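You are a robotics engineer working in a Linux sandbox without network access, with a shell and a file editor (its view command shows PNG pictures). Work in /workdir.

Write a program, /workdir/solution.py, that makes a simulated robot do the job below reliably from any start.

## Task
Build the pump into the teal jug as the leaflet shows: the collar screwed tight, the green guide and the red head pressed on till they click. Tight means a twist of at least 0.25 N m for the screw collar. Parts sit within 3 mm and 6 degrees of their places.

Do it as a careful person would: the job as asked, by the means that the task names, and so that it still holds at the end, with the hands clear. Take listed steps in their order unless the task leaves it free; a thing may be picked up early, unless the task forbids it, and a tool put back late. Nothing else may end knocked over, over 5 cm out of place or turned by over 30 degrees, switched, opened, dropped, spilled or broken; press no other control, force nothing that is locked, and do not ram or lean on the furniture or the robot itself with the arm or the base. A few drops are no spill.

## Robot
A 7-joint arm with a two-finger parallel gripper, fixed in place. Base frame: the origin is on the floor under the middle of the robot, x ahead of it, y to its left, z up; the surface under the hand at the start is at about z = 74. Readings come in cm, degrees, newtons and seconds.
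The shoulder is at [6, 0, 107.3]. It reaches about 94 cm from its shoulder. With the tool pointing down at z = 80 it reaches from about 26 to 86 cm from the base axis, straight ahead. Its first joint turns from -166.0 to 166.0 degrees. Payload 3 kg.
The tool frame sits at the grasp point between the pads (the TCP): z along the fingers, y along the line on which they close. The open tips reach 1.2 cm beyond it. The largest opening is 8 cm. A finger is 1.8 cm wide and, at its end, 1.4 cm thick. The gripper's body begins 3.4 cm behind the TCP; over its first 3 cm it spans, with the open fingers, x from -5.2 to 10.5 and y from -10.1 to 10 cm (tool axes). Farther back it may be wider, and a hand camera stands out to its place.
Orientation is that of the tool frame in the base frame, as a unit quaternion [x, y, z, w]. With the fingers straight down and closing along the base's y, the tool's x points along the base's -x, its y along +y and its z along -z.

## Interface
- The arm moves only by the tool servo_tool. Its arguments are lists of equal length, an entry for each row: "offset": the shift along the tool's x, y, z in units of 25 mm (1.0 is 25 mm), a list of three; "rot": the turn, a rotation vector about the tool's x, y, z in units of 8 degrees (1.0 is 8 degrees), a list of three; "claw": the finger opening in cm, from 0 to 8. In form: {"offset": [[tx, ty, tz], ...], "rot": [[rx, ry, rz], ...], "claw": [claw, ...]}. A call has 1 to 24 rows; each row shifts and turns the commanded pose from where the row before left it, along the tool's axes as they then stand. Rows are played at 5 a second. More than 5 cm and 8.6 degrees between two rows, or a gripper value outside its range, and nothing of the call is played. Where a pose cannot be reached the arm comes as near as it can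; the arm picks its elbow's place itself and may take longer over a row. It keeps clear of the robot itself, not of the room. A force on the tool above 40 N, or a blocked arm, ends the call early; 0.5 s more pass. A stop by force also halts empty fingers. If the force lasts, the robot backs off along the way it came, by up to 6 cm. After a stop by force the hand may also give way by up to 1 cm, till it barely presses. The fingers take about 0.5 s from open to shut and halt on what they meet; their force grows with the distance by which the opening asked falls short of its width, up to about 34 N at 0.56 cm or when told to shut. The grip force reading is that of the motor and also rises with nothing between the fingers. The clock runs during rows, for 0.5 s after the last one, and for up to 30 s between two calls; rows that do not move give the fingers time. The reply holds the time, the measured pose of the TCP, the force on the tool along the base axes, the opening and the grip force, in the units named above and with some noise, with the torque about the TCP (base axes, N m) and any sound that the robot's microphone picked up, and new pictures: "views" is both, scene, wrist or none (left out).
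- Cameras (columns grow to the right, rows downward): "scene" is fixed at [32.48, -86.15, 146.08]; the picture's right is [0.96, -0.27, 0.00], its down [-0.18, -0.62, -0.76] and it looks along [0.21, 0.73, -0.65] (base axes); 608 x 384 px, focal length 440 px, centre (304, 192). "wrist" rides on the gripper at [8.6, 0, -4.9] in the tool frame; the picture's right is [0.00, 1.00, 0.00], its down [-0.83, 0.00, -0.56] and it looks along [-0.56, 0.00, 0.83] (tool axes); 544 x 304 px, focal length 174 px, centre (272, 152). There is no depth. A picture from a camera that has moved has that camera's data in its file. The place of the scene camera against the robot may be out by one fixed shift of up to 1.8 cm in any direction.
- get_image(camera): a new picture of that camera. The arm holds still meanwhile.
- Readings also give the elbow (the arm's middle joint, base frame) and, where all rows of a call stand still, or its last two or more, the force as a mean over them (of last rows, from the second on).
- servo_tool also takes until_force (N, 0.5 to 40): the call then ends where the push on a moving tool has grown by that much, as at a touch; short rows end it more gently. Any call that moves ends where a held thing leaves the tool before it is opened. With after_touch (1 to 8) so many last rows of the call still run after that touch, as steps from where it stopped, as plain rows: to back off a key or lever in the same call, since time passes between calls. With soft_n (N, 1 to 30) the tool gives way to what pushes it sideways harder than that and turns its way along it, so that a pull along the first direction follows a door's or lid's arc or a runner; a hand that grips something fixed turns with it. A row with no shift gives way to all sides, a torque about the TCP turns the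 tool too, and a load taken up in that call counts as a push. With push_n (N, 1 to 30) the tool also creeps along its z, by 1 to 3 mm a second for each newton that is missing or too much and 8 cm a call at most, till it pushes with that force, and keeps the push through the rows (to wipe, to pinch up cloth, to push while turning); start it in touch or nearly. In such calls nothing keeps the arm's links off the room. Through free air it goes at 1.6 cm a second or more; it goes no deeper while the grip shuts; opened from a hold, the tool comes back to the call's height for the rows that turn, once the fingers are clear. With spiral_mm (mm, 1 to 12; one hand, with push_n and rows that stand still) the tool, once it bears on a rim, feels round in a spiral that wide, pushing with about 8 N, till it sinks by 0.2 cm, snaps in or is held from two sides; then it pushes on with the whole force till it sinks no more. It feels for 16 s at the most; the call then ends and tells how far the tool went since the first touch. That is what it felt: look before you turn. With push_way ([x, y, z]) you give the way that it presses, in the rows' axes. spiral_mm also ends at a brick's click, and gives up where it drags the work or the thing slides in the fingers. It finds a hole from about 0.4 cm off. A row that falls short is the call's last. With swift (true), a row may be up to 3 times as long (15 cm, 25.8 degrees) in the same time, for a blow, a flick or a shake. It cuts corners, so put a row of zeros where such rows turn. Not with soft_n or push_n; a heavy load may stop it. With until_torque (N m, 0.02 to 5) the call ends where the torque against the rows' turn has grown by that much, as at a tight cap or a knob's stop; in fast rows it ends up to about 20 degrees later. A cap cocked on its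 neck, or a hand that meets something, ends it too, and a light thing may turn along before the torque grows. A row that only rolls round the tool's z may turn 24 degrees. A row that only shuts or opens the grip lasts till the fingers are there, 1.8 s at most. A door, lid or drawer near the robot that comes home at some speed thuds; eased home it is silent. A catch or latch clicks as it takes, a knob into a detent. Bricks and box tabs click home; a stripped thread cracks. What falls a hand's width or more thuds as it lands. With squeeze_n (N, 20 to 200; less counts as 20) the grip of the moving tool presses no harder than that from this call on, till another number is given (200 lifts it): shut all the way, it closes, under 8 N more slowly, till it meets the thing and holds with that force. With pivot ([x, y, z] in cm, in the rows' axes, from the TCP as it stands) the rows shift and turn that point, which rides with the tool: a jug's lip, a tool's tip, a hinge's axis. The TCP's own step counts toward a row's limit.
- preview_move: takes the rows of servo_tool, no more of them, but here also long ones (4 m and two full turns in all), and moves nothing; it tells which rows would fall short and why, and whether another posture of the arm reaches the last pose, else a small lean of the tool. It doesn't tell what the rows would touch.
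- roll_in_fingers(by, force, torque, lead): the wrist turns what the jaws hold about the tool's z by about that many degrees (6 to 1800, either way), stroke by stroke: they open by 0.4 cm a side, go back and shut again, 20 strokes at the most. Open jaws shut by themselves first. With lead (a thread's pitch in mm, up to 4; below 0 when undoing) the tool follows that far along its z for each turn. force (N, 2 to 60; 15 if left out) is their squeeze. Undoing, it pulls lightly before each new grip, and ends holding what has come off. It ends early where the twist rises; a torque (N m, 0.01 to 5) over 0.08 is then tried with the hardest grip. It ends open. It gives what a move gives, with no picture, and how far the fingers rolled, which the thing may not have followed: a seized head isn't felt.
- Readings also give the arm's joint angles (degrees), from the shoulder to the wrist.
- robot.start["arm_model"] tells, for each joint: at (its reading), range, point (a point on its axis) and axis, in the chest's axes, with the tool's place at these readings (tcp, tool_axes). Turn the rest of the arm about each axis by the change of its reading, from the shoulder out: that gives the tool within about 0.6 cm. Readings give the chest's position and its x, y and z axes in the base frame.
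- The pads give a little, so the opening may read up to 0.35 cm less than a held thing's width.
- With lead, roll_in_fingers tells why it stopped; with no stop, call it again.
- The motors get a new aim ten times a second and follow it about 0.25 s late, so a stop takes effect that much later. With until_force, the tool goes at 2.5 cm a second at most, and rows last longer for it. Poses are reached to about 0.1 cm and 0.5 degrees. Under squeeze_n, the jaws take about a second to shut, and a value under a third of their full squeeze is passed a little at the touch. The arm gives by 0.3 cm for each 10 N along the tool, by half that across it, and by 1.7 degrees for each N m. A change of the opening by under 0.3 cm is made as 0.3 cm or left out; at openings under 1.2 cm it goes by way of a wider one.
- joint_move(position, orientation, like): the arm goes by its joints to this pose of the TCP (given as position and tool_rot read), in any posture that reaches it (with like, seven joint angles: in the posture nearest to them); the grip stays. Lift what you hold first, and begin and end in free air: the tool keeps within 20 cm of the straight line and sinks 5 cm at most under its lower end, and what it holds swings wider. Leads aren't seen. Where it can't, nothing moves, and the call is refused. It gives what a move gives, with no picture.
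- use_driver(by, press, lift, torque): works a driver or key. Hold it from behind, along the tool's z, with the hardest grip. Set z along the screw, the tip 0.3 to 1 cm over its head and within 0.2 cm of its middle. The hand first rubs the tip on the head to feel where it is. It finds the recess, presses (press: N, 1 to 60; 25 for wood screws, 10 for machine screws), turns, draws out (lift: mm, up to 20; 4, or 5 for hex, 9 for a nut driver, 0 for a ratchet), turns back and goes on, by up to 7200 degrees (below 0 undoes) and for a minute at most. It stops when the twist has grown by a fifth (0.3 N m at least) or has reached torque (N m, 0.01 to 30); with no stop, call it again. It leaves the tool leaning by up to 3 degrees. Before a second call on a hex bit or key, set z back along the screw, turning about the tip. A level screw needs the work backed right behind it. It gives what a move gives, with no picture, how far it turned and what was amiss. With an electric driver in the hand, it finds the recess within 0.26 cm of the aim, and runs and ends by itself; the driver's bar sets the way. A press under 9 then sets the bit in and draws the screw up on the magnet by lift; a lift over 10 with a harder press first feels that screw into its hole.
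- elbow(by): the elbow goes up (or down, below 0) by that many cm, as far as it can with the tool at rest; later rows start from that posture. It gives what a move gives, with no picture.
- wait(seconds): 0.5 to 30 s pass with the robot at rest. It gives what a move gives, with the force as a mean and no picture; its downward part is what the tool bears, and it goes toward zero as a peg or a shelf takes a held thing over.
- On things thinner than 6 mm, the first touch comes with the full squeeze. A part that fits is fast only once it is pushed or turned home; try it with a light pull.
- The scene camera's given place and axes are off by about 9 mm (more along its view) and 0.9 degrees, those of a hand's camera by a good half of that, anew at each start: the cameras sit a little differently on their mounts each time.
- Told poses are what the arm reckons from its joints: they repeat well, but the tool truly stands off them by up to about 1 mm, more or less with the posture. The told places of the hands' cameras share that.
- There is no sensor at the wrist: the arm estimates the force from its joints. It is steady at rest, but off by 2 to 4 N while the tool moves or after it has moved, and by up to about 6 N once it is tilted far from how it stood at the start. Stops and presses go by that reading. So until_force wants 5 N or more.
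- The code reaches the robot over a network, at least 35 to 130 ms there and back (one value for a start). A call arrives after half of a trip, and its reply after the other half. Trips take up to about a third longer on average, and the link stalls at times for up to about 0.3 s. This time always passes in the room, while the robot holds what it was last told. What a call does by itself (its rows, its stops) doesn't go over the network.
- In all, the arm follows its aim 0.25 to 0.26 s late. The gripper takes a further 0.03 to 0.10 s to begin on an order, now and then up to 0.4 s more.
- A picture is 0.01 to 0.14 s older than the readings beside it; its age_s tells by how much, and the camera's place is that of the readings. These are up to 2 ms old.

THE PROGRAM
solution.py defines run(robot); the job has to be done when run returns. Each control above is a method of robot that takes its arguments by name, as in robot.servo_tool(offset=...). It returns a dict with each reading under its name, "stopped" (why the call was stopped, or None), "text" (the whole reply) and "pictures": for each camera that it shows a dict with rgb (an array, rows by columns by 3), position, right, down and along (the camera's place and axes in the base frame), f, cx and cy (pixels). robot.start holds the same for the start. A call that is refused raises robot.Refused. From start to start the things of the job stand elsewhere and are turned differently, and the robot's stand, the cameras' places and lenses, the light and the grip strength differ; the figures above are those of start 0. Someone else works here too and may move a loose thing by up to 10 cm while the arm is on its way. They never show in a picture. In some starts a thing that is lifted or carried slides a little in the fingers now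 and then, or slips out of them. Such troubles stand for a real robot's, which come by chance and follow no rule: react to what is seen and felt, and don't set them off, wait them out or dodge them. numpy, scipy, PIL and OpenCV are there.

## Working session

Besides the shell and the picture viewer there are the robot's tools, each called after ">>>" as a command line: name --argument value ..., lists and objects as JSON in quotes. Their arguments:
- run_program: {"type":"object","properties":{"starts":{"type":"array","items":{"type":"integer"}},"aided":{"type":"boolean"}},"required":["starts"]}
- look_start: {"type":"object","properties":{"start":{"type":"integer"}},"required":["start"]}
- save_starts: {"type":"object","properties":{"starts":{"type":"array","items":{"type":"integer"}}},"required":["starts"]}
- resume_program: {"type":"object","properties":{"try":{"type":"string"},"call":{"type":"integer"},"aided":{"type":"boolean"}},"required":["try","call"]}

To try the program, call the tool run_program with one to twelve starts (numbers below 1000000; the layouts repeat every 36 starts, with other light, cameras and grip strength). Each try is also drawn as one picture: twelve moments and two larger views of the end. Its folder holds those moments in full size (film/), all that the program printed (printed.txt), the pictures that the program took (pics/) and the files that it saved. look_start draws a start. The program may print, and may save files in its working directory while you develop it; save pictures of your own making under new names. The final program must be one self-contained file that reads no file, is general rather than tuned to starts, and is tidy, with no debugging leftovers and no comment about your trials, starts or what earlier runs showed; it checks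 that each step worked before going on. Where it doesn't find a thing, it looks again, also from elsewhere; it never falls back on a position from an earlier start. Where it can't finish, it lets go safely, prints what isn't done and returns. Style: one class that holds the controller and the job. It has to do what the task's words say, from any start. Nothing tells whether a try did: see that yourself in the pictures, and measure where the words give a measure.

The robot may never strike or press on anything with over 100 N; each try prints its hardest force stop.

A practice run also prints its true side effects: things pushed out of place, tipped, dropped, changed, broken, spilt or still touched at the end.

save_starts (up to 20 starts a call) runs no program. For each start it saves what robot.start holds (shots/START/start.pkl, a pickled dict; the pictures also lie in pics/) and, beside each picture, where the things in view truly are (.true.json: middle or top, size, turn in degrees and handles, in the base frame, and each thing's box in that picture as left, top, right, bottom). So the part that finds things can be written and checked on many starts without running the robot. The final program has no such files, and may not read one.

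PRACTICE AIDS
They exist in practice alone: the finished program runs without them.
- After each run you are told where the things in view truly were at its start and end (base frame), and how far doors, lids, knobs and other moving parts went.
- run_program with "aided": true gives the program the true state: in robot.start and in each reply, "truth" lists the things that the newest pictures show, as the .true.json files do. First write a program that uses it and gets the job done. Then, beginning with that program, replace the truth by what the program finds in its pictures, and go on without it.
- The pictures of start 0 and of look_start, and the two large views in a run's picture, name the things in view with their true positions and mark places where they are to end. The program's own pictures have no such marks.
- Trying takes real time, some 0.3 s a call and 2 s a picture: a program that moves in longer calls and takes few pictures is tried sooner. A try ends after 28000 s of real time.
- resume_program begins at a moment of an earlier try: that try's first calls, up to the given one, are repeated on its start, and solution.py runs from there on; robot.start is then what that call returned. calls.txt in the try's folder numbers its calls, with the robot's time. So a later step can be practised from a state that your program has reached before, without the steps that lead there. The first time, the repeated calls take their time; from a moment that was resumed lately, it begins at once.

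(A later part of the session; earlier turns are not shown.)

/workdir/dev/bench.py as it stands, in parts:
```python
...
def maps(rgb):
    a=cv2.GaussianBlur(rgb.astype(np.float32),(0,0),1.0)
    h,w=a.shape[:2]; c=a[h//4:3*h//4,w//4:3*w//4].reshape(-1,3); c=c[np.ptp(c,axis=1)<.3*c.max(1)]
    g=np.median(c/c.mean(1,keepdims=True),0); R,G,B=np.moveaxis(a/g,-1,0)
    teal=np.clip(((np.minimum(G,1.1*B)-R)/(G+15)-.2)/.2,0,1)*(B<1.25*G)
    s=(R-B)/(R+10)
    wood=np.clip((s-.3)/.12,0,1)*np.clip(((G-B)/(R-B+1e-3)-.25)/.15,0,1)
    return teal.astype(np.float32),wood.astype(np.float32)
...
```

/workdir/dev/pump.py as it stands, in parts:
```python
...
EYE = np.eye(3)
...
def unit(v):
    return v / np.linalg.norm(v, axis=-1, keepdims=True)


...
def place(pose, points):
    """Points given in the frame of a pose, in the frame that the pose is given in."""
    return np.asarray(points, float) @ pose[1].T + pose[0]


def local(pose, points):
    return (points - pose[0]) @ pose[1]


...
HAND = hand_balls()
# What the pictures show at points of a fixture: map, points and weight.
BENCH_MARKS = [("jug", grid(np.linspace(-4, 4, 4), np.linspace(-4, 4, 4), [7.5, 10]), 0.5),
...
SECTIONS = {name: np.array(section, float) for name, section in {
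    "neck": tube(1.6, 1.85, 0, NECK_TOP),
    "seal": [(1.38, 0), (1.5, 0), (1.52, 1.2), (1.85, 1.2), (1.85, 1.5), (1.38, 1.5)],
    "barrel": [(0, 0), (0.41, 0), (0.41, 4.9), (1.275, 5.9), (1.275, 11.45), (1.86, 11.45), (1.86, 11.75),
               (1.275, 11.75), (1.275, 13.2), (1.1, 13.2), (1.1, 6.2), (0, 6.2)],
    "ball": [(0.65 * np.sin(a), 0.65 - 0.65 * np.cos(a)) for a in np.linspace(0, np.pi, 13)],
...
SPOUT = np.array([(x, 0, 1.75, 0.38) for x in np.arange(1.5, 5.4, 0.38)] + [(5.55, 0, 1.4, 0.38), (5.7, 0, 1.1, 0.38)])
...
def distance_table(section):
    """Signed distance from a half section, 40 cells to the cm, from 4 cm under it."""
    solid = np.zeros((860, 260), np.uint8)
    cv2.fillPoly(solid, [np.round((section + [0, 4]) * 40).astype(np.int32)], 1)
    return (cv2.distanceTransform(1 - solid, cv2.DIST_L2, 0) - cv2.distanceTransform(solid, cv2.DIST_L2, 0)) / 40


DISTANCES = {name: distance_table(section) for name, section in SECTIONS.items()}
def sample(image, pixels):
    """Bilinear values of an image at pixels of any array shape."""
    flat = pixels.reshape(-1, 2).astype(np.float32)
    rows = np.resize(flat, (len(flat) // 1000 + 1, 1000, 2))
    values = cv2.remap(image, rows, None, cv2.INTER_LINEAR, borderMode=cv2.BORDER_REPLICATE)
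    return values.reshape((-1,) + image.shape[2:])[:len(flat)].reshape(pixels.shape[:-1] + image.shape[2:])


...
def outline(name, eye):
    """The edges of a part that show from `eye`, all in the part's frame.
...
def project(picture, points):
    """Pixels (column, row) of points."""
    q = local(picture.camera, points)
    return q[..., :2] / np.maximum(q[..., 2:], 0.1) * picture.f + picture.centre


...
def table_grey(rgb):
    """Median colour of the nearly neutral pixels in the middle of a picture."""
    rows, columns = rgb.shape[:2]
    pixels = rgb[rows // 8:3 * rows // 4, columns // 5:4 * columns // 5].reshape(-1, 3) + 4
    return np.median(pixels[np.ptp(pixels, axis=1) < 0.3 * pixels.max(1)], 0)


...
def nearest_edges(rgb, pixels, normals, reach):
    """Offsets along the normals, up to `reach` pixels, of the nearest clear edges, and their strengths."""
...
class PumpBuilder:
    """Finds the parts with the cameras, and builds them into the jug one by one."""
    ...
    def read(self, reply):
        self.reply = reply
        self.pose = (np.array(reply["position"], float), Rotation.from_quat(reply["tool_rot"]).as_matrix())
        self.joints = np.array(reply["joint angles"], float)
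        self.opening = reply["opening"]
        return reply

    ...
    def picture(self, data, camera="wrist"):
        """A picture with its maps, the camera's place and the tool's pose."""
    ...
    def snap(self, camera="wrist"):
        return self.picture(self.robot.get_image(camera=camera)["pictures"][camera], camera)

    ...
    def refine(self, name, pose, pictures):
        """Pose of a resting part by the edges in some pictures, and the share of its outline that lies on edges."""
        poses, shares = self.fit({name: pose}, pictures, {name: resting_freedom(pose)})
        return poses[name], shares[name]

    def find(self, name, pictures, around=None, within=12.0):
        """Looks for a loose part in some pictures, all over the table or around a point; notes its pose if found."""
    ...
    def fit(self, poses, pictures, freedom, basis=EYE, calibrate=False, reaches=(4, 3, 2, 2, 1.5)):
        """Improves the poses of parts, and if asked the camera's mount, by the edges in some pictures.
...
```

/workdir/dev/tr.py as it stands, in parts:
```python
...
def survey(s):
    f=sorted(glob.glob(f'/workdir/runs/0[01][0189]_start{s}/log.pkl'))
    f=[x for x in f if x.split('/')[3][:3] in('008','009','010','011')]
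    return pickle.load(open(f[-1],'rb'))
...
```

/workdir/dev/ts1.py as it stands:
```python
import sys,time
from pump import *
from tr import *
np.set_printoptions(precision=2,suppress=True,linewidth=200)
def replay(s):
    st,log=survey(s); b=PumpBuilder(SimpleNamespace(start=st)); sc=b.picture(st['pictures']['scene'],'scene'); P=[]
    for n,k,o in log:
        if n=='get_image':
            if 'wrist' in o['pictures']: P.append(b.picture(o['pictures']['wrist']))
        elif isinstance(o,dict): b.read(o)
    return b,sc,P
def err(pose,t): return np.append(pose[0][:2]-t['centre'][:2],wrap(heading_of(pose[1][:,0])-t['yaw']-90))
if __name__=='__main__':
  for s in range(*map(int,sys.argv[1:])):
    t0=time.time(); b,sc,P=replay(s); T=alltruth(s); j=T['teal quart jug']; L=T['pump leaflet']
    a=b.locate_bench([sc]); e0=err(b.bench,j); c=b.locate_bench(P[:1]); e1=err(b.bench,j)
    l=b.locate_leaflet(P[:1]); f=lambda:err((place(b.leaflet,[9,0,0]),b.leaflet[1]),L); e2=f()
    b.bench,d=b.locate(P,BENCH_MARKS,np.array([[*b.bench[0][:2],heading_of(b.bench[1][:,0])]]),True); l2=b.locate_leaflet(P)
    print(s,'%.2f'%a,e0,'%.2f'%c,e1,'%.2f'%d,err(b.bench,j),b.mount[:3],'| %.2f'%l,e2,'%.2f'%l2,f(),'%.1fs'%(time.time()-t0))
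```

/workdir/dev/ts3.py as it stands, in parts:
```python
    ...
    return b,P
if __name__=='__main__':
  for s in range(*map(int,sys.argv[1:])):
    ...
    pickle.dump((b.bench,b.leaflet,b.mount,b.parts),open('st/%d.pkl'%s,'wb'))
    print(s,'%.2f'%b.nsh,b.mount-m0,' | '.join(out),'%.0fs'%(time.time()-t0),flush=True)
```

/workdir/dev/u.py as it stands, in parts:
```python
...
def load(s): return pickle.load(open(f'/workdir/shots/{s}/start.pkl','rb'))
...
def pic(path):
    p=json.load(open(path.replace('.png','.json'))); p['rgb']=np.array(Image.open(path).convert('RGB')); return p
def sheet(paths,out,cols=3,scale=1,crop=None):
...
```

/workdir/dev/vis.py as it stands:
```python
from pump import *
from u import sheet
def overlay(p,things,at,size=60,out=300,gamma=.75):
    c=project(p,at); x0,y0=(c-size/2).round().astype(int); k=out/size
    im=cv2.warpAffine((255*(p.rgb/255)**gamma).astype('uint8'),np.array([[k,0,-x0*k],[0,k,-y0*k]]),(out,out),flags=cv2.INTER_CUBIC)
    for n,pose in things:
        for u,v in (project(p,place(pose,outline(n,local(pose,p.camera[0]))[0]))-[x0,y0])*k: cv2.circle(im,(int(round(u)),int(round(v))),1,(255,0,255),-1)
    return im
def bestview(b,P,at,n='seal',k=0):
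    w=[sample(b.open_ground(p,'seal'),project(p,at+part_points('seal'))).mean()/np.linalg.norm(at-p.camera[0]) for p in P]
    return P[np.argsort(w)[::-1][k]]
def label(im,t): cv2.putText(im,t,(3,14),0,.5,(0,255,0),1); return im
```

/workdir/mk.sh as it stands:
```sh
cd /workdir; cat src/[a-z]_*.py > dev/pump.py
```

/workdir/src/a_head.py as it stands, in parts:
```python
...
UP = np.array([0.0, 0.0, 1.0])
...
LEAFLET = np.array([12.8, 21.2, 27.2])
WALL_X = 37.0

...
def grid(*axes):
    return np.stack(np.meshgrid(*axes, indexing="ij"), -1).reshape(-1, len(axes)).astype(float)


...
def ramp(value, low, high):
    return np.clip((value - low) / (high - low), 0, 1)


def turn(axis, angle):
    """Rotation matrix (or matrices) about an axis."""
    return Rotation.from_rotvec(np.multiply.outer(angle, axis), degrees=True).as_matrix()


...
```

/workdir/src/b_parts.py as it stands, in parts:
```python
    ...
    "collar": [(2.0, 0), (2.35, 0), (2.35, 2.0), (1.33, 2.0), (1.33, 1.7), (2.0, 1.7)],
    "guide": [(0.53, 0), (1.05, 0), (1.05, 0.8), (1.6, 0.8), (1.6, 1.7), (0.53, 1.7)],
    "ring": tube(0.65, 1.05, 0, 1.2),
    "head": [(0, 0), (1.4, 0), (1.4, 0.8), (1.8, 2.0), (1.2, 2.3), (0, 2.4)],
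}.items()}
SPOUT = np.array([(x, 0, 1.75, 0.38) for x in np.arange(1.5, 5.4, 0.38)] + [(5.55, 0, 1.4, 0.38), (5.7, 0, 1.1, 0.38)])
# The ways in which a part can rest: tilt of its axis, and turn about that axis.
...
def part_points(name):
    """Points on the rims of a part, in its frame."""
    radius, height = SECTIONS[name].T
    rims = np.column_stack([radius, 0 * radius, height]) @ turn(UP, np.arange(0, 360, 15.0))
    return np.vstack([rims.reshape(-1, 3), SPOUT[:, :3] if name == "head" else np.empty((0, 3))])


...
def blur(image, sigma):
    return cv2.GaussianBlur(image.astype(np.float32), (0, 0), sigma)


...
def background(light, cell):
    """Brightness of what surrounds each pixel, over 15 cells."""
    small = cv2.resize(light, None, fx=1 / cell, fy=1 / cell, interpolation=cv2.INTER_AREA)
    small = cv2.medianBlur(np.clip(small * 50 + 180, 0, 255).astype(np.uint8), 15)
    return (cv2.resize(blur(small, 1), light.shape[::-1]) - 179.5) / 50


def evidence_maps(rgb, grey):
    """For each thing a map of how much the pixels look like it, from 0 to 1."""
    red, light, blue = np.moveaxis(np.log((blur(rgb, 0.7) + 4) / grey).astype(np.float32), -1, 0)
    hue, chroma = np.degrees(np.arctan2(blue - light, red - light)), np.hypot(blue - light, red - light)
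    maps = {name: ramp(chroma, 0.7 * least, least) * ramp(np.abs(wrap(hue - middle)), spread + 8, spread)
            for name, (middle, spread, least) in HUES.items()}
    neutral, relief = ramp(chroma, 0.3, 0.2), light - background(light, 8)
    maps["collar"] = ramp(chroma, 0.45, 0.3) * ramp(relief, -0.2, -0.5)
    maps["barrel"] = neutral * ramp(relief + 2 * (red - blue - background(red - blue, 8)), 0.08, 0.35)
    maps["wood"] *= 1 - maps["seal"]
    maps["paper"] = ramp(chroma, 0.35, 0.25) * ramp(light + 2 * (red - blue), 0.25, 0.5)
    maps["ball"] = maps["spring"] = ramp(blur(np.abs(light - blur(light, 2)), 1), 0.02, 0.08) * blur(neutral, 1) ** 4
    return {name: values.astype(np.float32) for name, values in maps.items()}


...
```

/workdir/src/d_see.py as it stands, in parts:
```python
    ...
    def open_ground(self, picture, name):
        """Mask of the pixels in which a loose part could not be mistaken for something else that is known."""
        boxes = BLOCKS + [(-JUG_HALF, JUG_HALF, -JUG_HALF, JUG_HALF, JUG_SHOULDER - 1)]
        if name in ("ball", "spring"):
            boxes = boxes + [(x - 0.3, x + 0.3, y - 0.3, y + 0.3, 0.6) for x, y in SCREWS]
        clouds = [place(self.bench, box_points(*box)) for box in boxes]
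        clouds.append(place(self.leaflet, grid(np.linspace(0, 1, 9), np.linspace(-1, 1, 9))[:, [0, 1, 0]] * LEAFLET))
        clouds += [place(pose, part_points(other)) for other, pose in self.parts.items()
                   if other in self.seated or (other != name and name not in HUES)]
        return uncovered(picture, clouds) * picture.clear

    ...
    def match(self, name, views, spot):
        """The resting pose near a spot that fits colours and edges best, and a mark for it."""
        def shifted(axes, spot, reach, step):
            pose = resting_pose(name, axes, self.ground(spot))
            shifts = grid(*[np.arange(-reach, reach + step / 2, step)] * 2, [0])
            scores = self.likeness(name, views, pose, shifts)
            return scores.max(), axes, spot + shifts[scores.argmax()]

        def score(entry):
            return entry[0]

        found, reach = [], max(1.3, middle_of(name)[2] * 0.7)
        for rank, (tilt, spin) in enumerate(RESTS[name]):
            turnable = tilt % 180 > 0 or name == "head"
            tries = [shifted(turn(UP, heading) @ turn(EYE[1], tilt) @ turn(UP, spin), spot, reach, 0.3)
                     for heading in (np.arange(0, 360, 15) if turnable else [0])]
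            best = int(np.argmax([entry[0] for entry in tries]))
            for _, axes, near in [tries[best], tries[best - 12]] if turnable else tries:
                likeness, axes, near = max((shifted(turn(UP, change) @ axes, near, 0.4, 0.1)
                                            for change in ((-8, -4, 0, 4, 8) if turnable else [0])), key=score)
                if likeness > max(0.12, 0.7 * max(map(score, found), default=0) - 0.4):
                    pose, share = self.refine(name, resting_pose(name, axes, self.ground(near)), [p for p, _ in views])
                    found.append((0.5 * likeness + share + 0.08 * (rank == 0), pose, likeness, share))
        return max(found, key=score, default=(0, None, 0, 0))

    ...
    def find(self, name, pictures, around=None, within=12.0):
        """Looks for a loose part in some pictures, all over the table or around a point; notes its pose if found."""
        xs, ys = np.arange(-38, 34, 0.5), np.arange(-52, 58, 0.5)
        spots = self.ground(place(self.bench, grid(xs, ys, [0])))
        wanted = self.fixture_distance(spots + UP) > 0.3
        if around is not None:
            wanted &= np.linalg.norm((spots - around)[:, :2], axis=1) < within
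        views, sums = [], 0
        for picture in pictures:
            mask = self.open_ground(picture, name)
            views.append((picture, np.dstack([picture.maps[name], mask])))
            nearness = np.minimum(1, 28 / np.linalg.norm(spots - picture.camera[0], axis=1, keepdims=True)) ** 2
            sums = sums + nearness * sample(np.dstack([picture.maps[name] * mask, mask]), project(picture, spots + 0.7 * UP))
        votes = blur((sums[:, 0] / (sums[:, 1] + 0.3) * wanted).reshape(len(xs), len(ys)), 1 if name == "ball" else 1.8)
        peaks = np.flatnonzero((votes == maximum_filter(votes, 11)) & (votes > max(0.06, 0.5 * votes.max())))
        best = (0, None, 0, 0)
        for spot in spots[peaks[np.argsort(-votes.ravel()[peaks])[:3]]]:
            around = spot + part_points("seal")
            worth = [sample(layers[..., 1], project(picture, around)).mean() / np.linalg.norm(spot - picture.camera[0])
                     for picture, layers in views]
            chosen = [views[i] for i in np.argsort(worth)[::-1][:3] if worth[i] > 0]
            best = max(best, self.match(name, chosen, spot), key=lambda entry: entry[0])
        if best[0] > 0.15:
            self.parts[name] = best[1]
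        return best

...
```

View /workdir/dev/m.png

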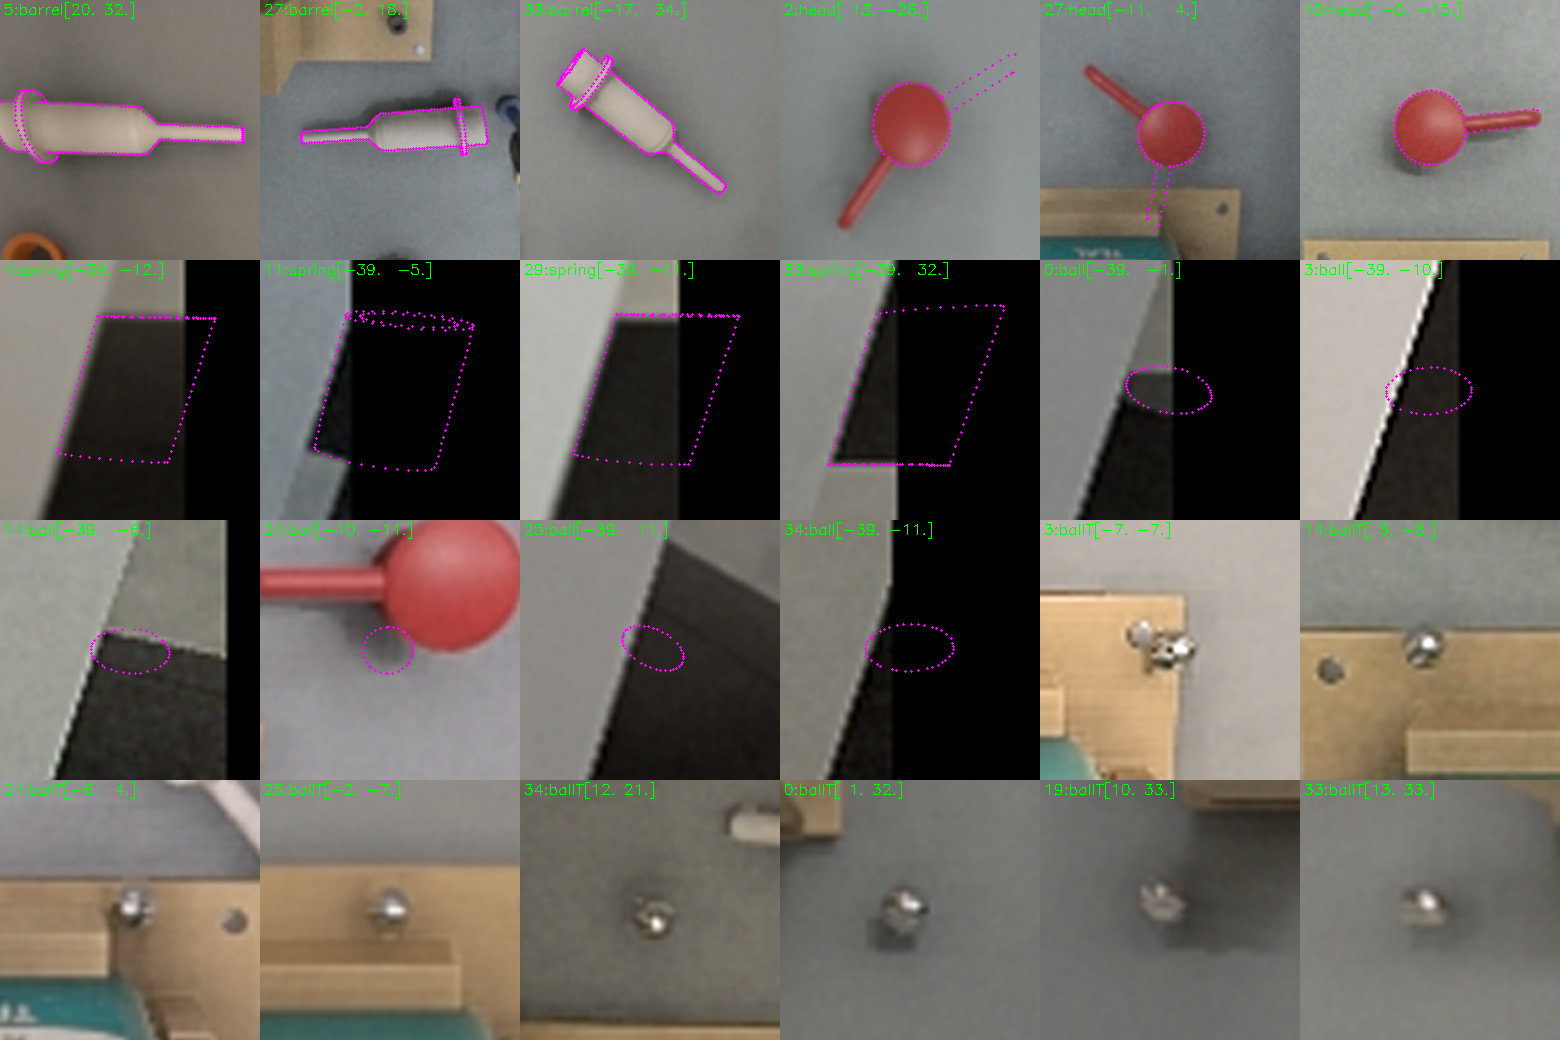

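```bash
cd /workdir/dev; cat > old.py <<'E'
from ts3 import *
from vis import *
import json
from u import pic
st=pickle.load(open('../shots/10/start.pkl','rb')); b=PumpBuilder(SimpleNamespace(start=st))
b.bench,b.leaflet,b.mount,b.parts=pickle.load(open('st/10.pkl','rb')); b.mount=np.array([-.686,.048,.289,.19,-.19,.1])
b.greys['wrist']=table_grey([o for n,k,o in survey(10)[1] if n=='get_image'][0]['pictures']['wrist']['rgb'].astype('f'))
def old(run,name):
    d='../runs/%s_start10/%s'%(run,name)
    if run=='005':
        p=pic(d+'.png'); b.pose=(np.array(p['tcp']),np.array(p['R'])); b.opening=8; return b.picture(p)
    o=pickle.load(open(d+'.pkl','rb')); b.pose=o.tool; b.opening=o.opening
    return b.picture(dict(rgb=o.rgb,position=o.position,right=o.axes[:,0],down=o.axes[:,1],along=o.axes[:,2],f=o.f,cx=o.centre[0]+.5,cy=o.centre[1]+.5))
if __name__=='__main__':
    P=[old('005','head_a'),old('005','head_b'),old('028','head_0'),old('005','ring_a')]
    pose,sh=b.refine('head',b.parts['head'],P[:2]); print(pose[0],sh,b.bench[0])
    ims=[overlay(p,[('head',pose)],place(pose,[1.5,0,1.2]),sz,520) for p,sz in zip(P[:3],(140,180,130))]
    P=[old('005','guide_a'),old('027','guide_0'),old('027','guide_1')]
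    pose,sh=b.refine('guide',b.parts['guide'],P[:1]); ims.append(overlay(P[0],[('guide',pose)],place(pose,[0,0,1]),70,520))
    b.parts.pop('guide'); print(b.find('guide',P[1:2])); pose=b.parts['guide']
    ims+=[overlay(p,[('guide',pose)],place(pose,[0,0,1]),90,520) for p in P[1:]]
    sheet(ims,'m.png',cols=3)
E
python old.py
```

```text
[61.85 -4.68 74.  ] 0.42792792792792794 [62.    9.84 74.  ]
(np.float64(1.32545455141501), (array([48.18, 20.02, 74.  ]), array([[ 1., -0.,  0.],
       [ 0.,  1.,  0.],
       [-0., -0.,  1.]])), np.float32(0.8), np.float64(0.8454545454545455))
```

View /workdir/dev/m.png

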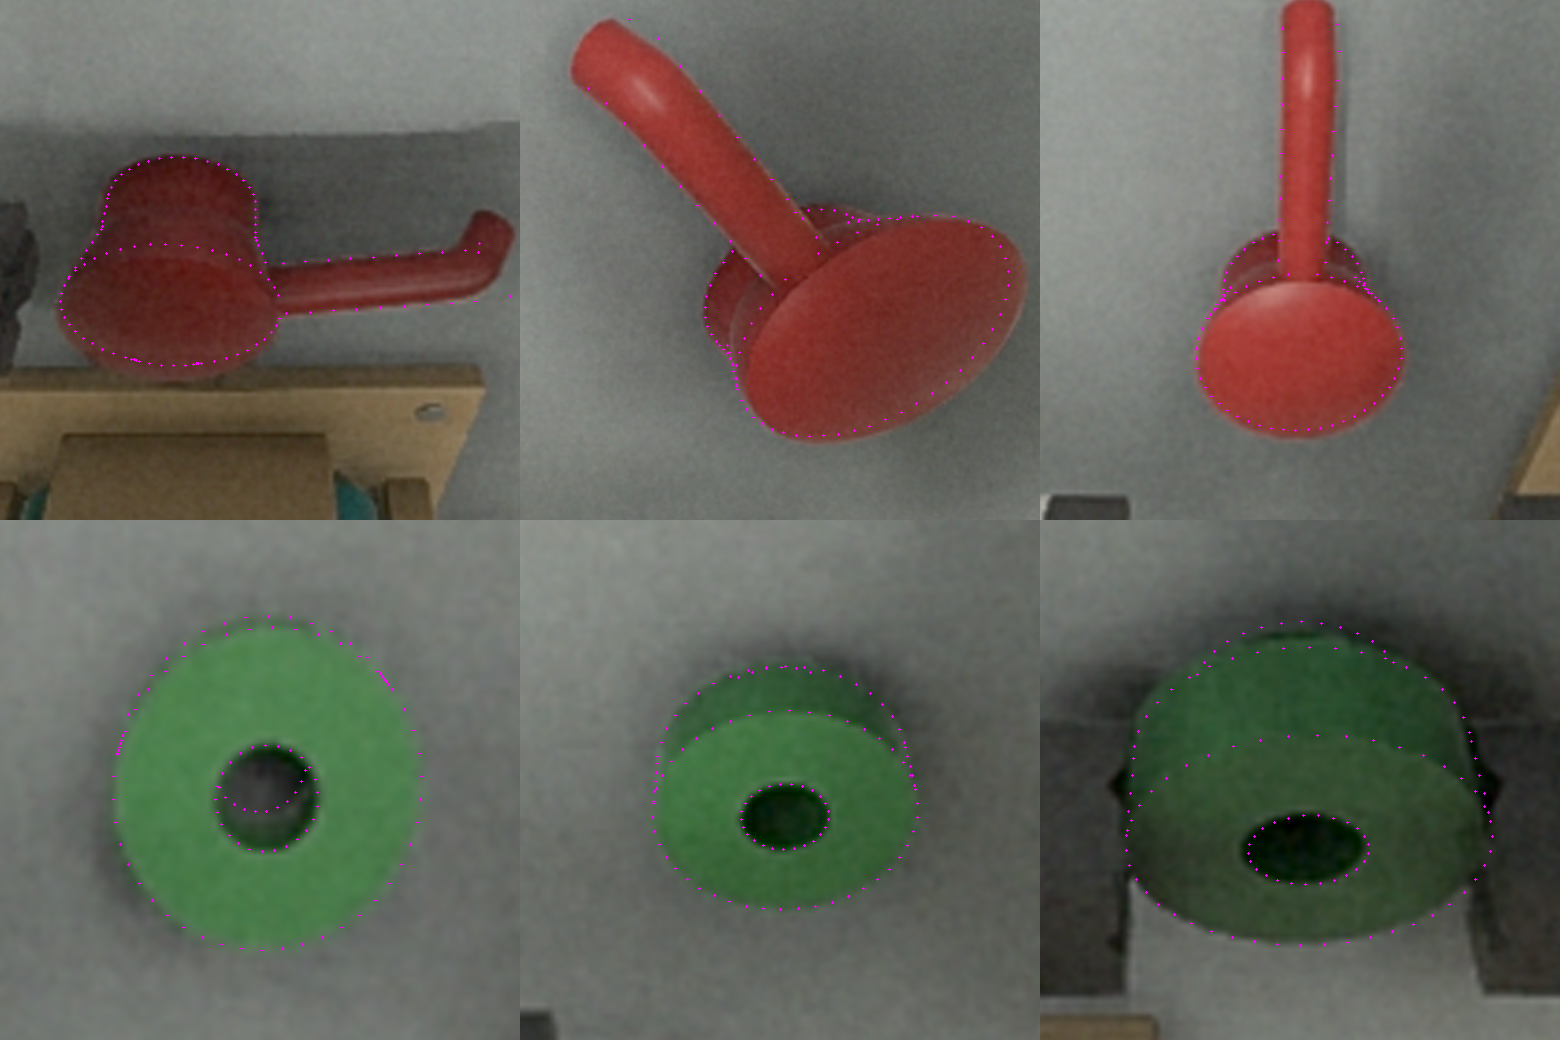

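```bash
cd /workdir/dev; cat > shp.py <<'E'
from old import *
import pump
b.bench=(b.bench[0]-[0,0,.07],b.bench[1]); 
def setshape(n,sec): pump.SECTIONS[n]=np.array(sec,float); pump.DISTANCES[n]=distance_table(pump.SECTIONS[n])
def cost(n,groups,reach=2.5):
    c=[]
    for pose,P in groups:
        for p in P:
            pts,tg=outline(n,local(pose,p.camera[0]))[:2]; pts=place(pose,pts); px=project(p,pts); nr=unit(project(p,pts+.01*tg@pose[1].T)-px)[:,::-1]*[1,-1]
            k=sample(p.clear,px)>.99; g,s=nearest_edges(p.rgb,px[k],nr[k],reach); c.append(np.log1p((g[s>6]/.5)**2).mean())
    return np.mean(c)
def tune(n,make,x0,groups):
    x=np.array(x0)
    for it in range(5):
        make(x); groups=[(b.fit({n:pose},P,{n:[.3,.3,.001,.01,.01,3]})[0][n],P) for pose,P in groups]
        for i in range(len(x)):
            ds=np.linspace(-1,1,9)*(.16,.1,.06,.04,.03)[it]; cs=[]
            for d in ds: y=x.copy(); y[i]+=d; make(y); cs.append(cost(n,groups)+.3*d*d)
            x[i]+=ds[np.argmin(cs)]
        make(x); print(n,'%.3f'%cost(n,groups),x.round(3).tolist())
    return groups
def head(x):
    setshape('head',[(0,0),(x[0],0),(x[0],x[1]),(x[2],x[1]),(x[3],x[4]),(x[5],x[6]),(x[5],x[6]+.1),(1.2,x[7]),(0,2.4)])
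    pump.SPOUT[:]=[(u,0,x[8]+(u-3)*x[13],x[9]) for u in np.linspace(1.5,x[10],11)]+[((x[10]+x[11])/2+.08,0,(x[8]+x[12])/2+.08,x[9]),(x[11],0,x[12],x[9])]
H=b.parts['head']; H=(np.array([*H[0][:2],73.93]),H[1]); G=b.parts['guide']; b.parts={}
g=tune('head',head,[1.4,.75,1.3,1.35,1.6,1.8,2.1,2.35,1.75,.37,4.9,5.5,1.1,0],[(H,[old('005','head_a'),old('005','head_b'),old('028','head_0')]),(H,[old('028','head_1')])])
ims=[overlay(p,[('head',pose)],place(pose,[1.5,0,1.2]),sz,520) for pose,P in g[:1] for p,sz in zip(P,(140,180,130))]
def guide(x): setshape('guide',[(x[0],0),(x[1],0),(x[1],x[2]),(x[3],x[2]),(x[3],x[4]),(x[0],x[4])])
G=(np.array([48.18,20.02,73.93]),EYE)
g=tune('guide',guide,[.55,1.02,.75,1.6,1.7],[(G,[old('027','guide_0')]),(G,[old('027','guide_1')])])
ims+=[overlay(p,[('guide',pose)],place(pose,[0,0,1]),90,520) for pose,P in g for p in P]
p=old('030','e1'); ims.append(overlay(p,[],np.array([61.9,9.85,91.]),130,520))
sheet(ims,'m.png',cols=3)
E
python shp.py
```

```text
head 0.653 [1.48, 0.91, 1.18, 1.31, 1.6, 1.8, 2.14, 2.35, 1.79, 0.37, 4.82, 5.46, 1.1, 0.0]
head 0.587 [1.455, 0.935, 1.18, 1.385, 1.6, 1.8, 2.14, 2.35, 1.79, 0.37, 4.845, 5.41, 1.075, 0.0]
head 0.518 [1.455, 0.98, 1.18, 1.385, 1.6, 1.785, 2.155, 2.35, 1.805, 0.37, 4.815, 5.41, 1.075, -0.015]
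head 0.500 [1.455, 1.0, 1.19, 1.365, 1.61, 1.785, 2.155, 2.35, 1.805, 0.37, 4.805, 5.39, 1.065, -0.015]
head 0.492 [1.455, 1.015, 1.175, 1.365, 1.61, 1.785, 2.155, 2.35, 1.812, 0.37, 4.828, 5.368, 1.058, -0.03]
guide 0.311 [0.55, 0.98, 0.71, 1.6, 1.7]
guide 0.291 [0.55, 0.955, 0.685, 1.6, 1.7]
guide 0.252 [0.535, 0.94, 0.685, 1.6, 1.7]
guide 0.252 [0.535, 0.94, 0.685, 1.6, 1.7]
guide 0.252 [0.535, 0.94, 0.685, 1.6, 1.7]
```

View /workdir/dev/m.png

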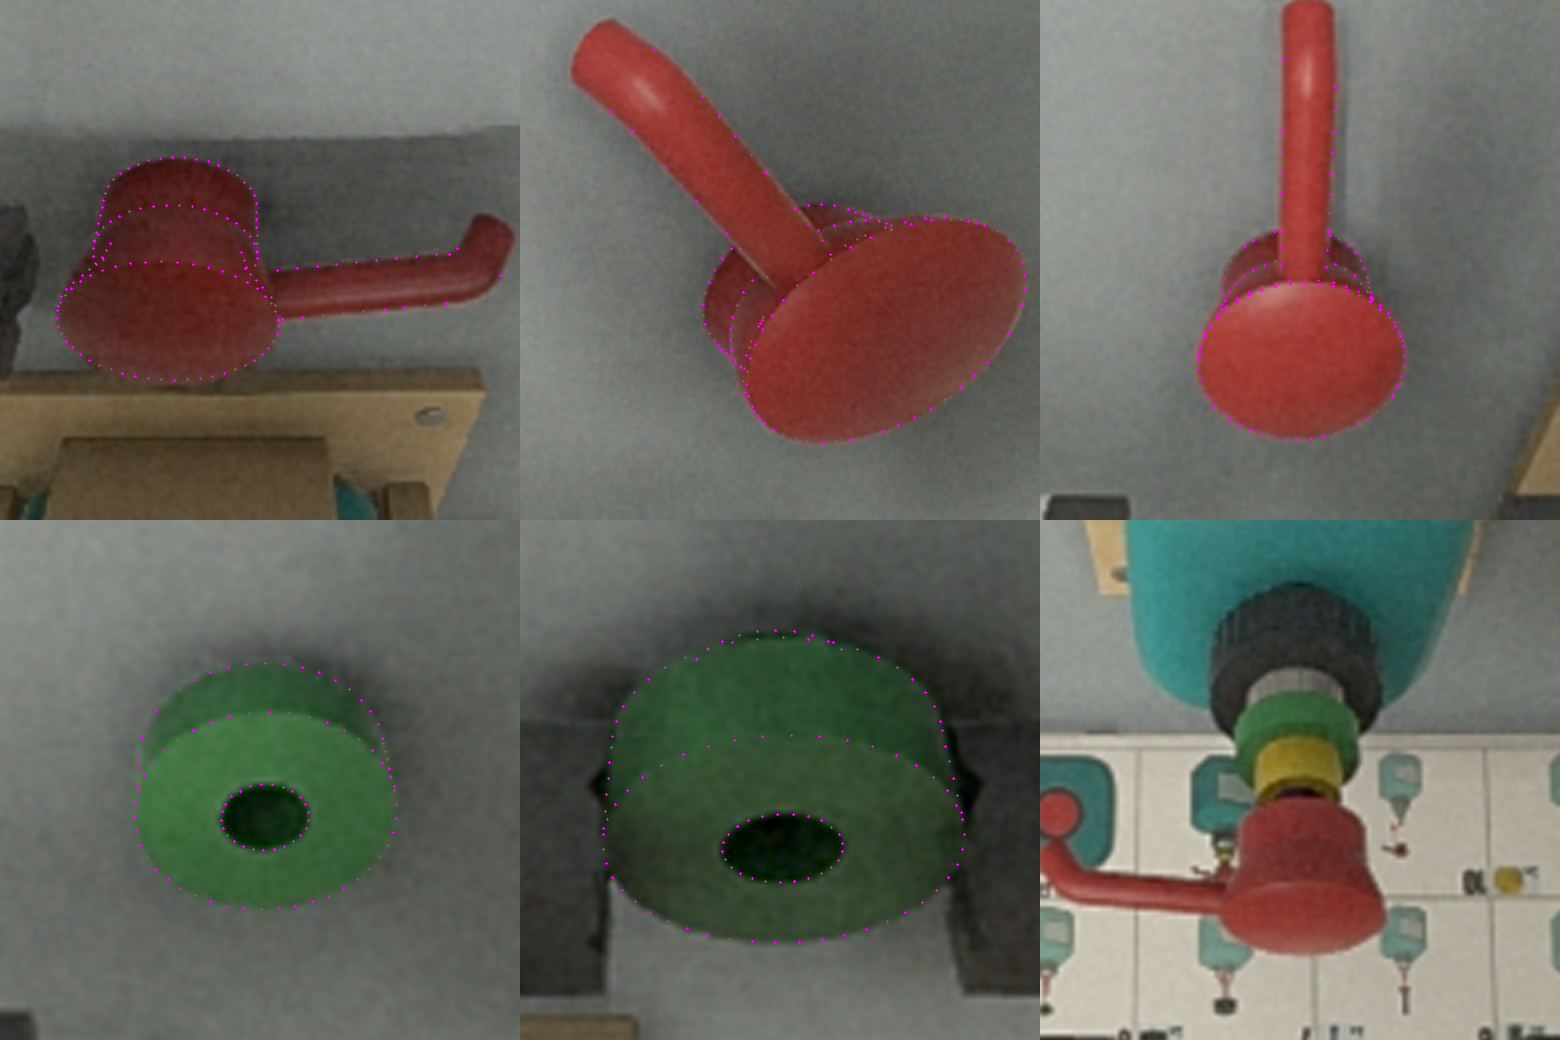

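```bash
cd /workdir/dev; python - <<'E'
p='../src/b_parts.py'; s=open(p).read()
s=s.replace('''[(0.53, 0), (1.05, 0), (1.05, 0.8), (1.6, 0.8), (1.6, 1.7), (0.53, 1.7)]''','''[(0.54, 0), (0.94, 0), (0.94, 0.7), (1.6, 0.7), (1.6, 1.7), (0.54, 1.7)]''')
s=s.replace('''[(0, 0), (1.4, 0), (1.4, 0.8), (1.8, 2.0), (1.2, 2.3), (0, 2.4)],''','''[(0, 0), (1.45, 0), (1.45, 1.0), (1.28, 1.05), (1.36, 1.6), (1.79, 2.15), (1.79, 2.25), (1.2, 2.35),
             (0, 2.4)],''')
s=s.replace('''SPOUT = np.array([(x, 0, 1.75, 0.38) for x in np.arange(1.5, 5.4, 0.38)] + [(5.55, 0, 1.4, 0.38), (5.7, 0, 1.1, 0.38)])''','''SPOUT = np.array([(x, 0, 1.8, 0.37) for x in np.linspace(1.5, 4.8, 15)] + [(5.17, 0, 1.5, 0.37), (5.37, 0, 1.1, 0.37)])''')
s=s.replace('''    maps["ball"] = maps["spring"] = ramp(blur(np.abs(light - blur(light, 2)), 1), 0.02, 0.08) * blur(neutral, 1) ** 4
''','''    maps["spring"] = ramp(blur(np.abs(light - blur(light, 2)), 1), 0.02, 0.08) * blur(neutral, 1) ** 4
    maps["ball"] = np.maximum(maps["spring"], ramp(background(np.minimum(chroma, 0.4), 2) - chroma, 0.08, 0.2))
''')
open(p,'w').write(s)
p='../src/d_see.py'; s=open(p).read()
s=s.replace('''            tries = [shifted(turn(UP, heading) @ turn(EYE[1], tilt) @ turn(UP, spin), spot, reach, 0.3)
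                     for heading in (np.arange(0, 360, 15) if turnable else [0])]''','''            count = (48 if name in ("head", "barrel", "piston") else 24) if turnable else 1
            tries = [shifted(turn(UP, heading) @ turn(EYE[1], tilt) @ turn(UP, spin), spot, reach, 0.3)
                     for heading in np.arange(count) * 360 / count]''').replace("tries[best - 12]","tries[best - count // 2]")
s=s.replace('''        clouds += [place(pose, part_points(other))''','''        clouds.append(place(self.bench, grid([TABLE_EDGE_X - 60, TABLE_EDGE_X - 9, TABLE_EDGE_X], np.arange(-90, 91, 5), [0])))
        clouds += [place(pose, part_points(other))''')
s=s.replace("np.arange(-38, 34, 0.5)","np.arange(TABLE_EDGE_X + 1, WALL_X - 2, 0.5)")
open(p,'w').write(s)
p='../src/a_head.py'; s=open(p).read()
s=s.replace("WALL_X = 37.0","TABLE_EDGE_X, WALL_X = -37.0, 37.0")
open(p,'w').write(s)
p='ts3.py'; s=open(p).read()
s=s.replace("or a>8","or (a>8 and n!='barrel')").replace("' | '.join(out)","' | '.join(o for o in out if '!' in o or 'MISS' in o or o[:3] in('spr','bal'))")
open(p,'w').write(s)
E
sh ../mk.sh; export OMP_NUM_THREADS=1 OPENBLAS_NUM_THREADS=1; (python ts3.py 0 18 > a.txt 2>&1 &  python ts3.py 18 35 > b.txt 2>&1; wait); cat a.txt b.txt | sed 's/\[.*\]//'
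```

```text
0 0.83  spr 0.63+0.67 0.1/0 | bal 0.76+0.54 0.1/0 17s
1 0.64  spr 0.60+0.55 0.1/0 | bal 0.66+0.57 0.4/0 18s
2 0.70  spr 0.68+0.64 0.0/0 | bal 0.64+0.49 0.1/0 17s
3 0.86  spr 0.58+0.80 0.1/0 | bal 0.57+0.76 0.0/0 17s
4 0.63  spr 0.48+0.47 0.1/0 | bal 0.60+0.56 0.2/0 17s
5 0.77  spr 0.56+0.60 0.3/0 | bal 0.75+0.63 0.3/0 19s
6 0.87  spr 0.55+0.73 0.2/0 | bal 0.75+0.75 0.1/0 16s
7 0.81  spr 0.60+0.63 0.2/0 | bal 0.81+0.75 0.2/0 17s
8 0.79  spr 0.63+0.76 0.2/0 | bal 0.69+0.62 0.2/0 17s
9 0.85  spr 0.66+0.69 0.2/0 | bal 0.70+0.71 0.1/0 17s
10 0.88  spr 0.49+0.74 0.2/0 | bal 0.67+0.79 0.2/0 16s
11 0.82  spr 0.60+0.60 0.2/0 | bal 0.78+0.64 0.1/0 17s
12 0.82  spr 0.58+0.69 0.2/0 | bal 0.58+0.54 0.3/0 17s
13 0.74  spr 0.69+0.62 0.1/0 | bal 0.77+0.52 0.1/0 16s
14 0.87  spr 0.62+0.76 0.2/0 | bal 0.54+0.63 0.3/0 15s
15 0.82  spr 0.68+0.68 0.2/0 | bal 0.69+0.69 0.2/0 16s
16 0.80  spr 0.69+0.66 0.2/0 | bal 0.68+0.75 0.2/0 16s
17 0.74  spr 0.56+0.54 0.2/0 | bal 0.78+0.65 0.2/0 19s
18 0.79  spr 0.57+0.65 0.1/0 | bal 0.68+0.66 0.1/0 18s
19 0.87  spr 0.75+0.68 0.3/0 | bal 0.59+0.42 0.2/0 17s
20 0.72  spr 0.63+0.57 0.1/0 | bal 0.62+0.57 0.2/0 19s
21 0.82  spr 0.58+0.74 0.2/0 | bal 0.58+0.65 0.1/0 16s
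22 0.88  spr 0.59+0.69 0.2/0 | bal 0.77+0.63 0.4/0 16s
23 0.84  spr 0.58+0.75 0.2/0 | bal 0.82+0.67 0.1/0 16s
24 0.88  spr 0.67+0.70 0.1/0 | bal 0.34+0.36 16.4/0!! 16s
25 0.86  spr 0.62+0.80 0.1/0 | bal 0.43+0.57 19.1/0!! 16s
26 0.74  spr 0.65+0.57 0.2/0 | bal 0.59+0.60 0.2/0 19s
27 0.80  spr 0.58+0.66 0.1/0 | bal 0.68+0.57 0.0/0 17s
28 0.75  spr 0.74+0.66 0.1/0 | bal 0.73+0.61 0.2/0 16s
29 0.78  spr 0.53+0.51 0.3/0 | bal 0.70+0.80 0.1/0 18s
30 0.83  spr 0.71+0.73 0.0/0 | bal 0.77+0.69 0.2/0 16s
31 0.87  spr 0.56+0.70 0.2/0 | bal 0.71+0.50 0.2/0 16s
32 0.87  spr 0.72+0.73 0.2/0 | bal 0.76+0.78 0.1/0 17s
33 0.84  spr 0.68+0.70 0.2/0 | bal 0.67+0.46 0.2/0 15s
34 0.84  spr 0.64+0.72 0.2/0 | bal 0.77+0.42 0.2/0 16s
```

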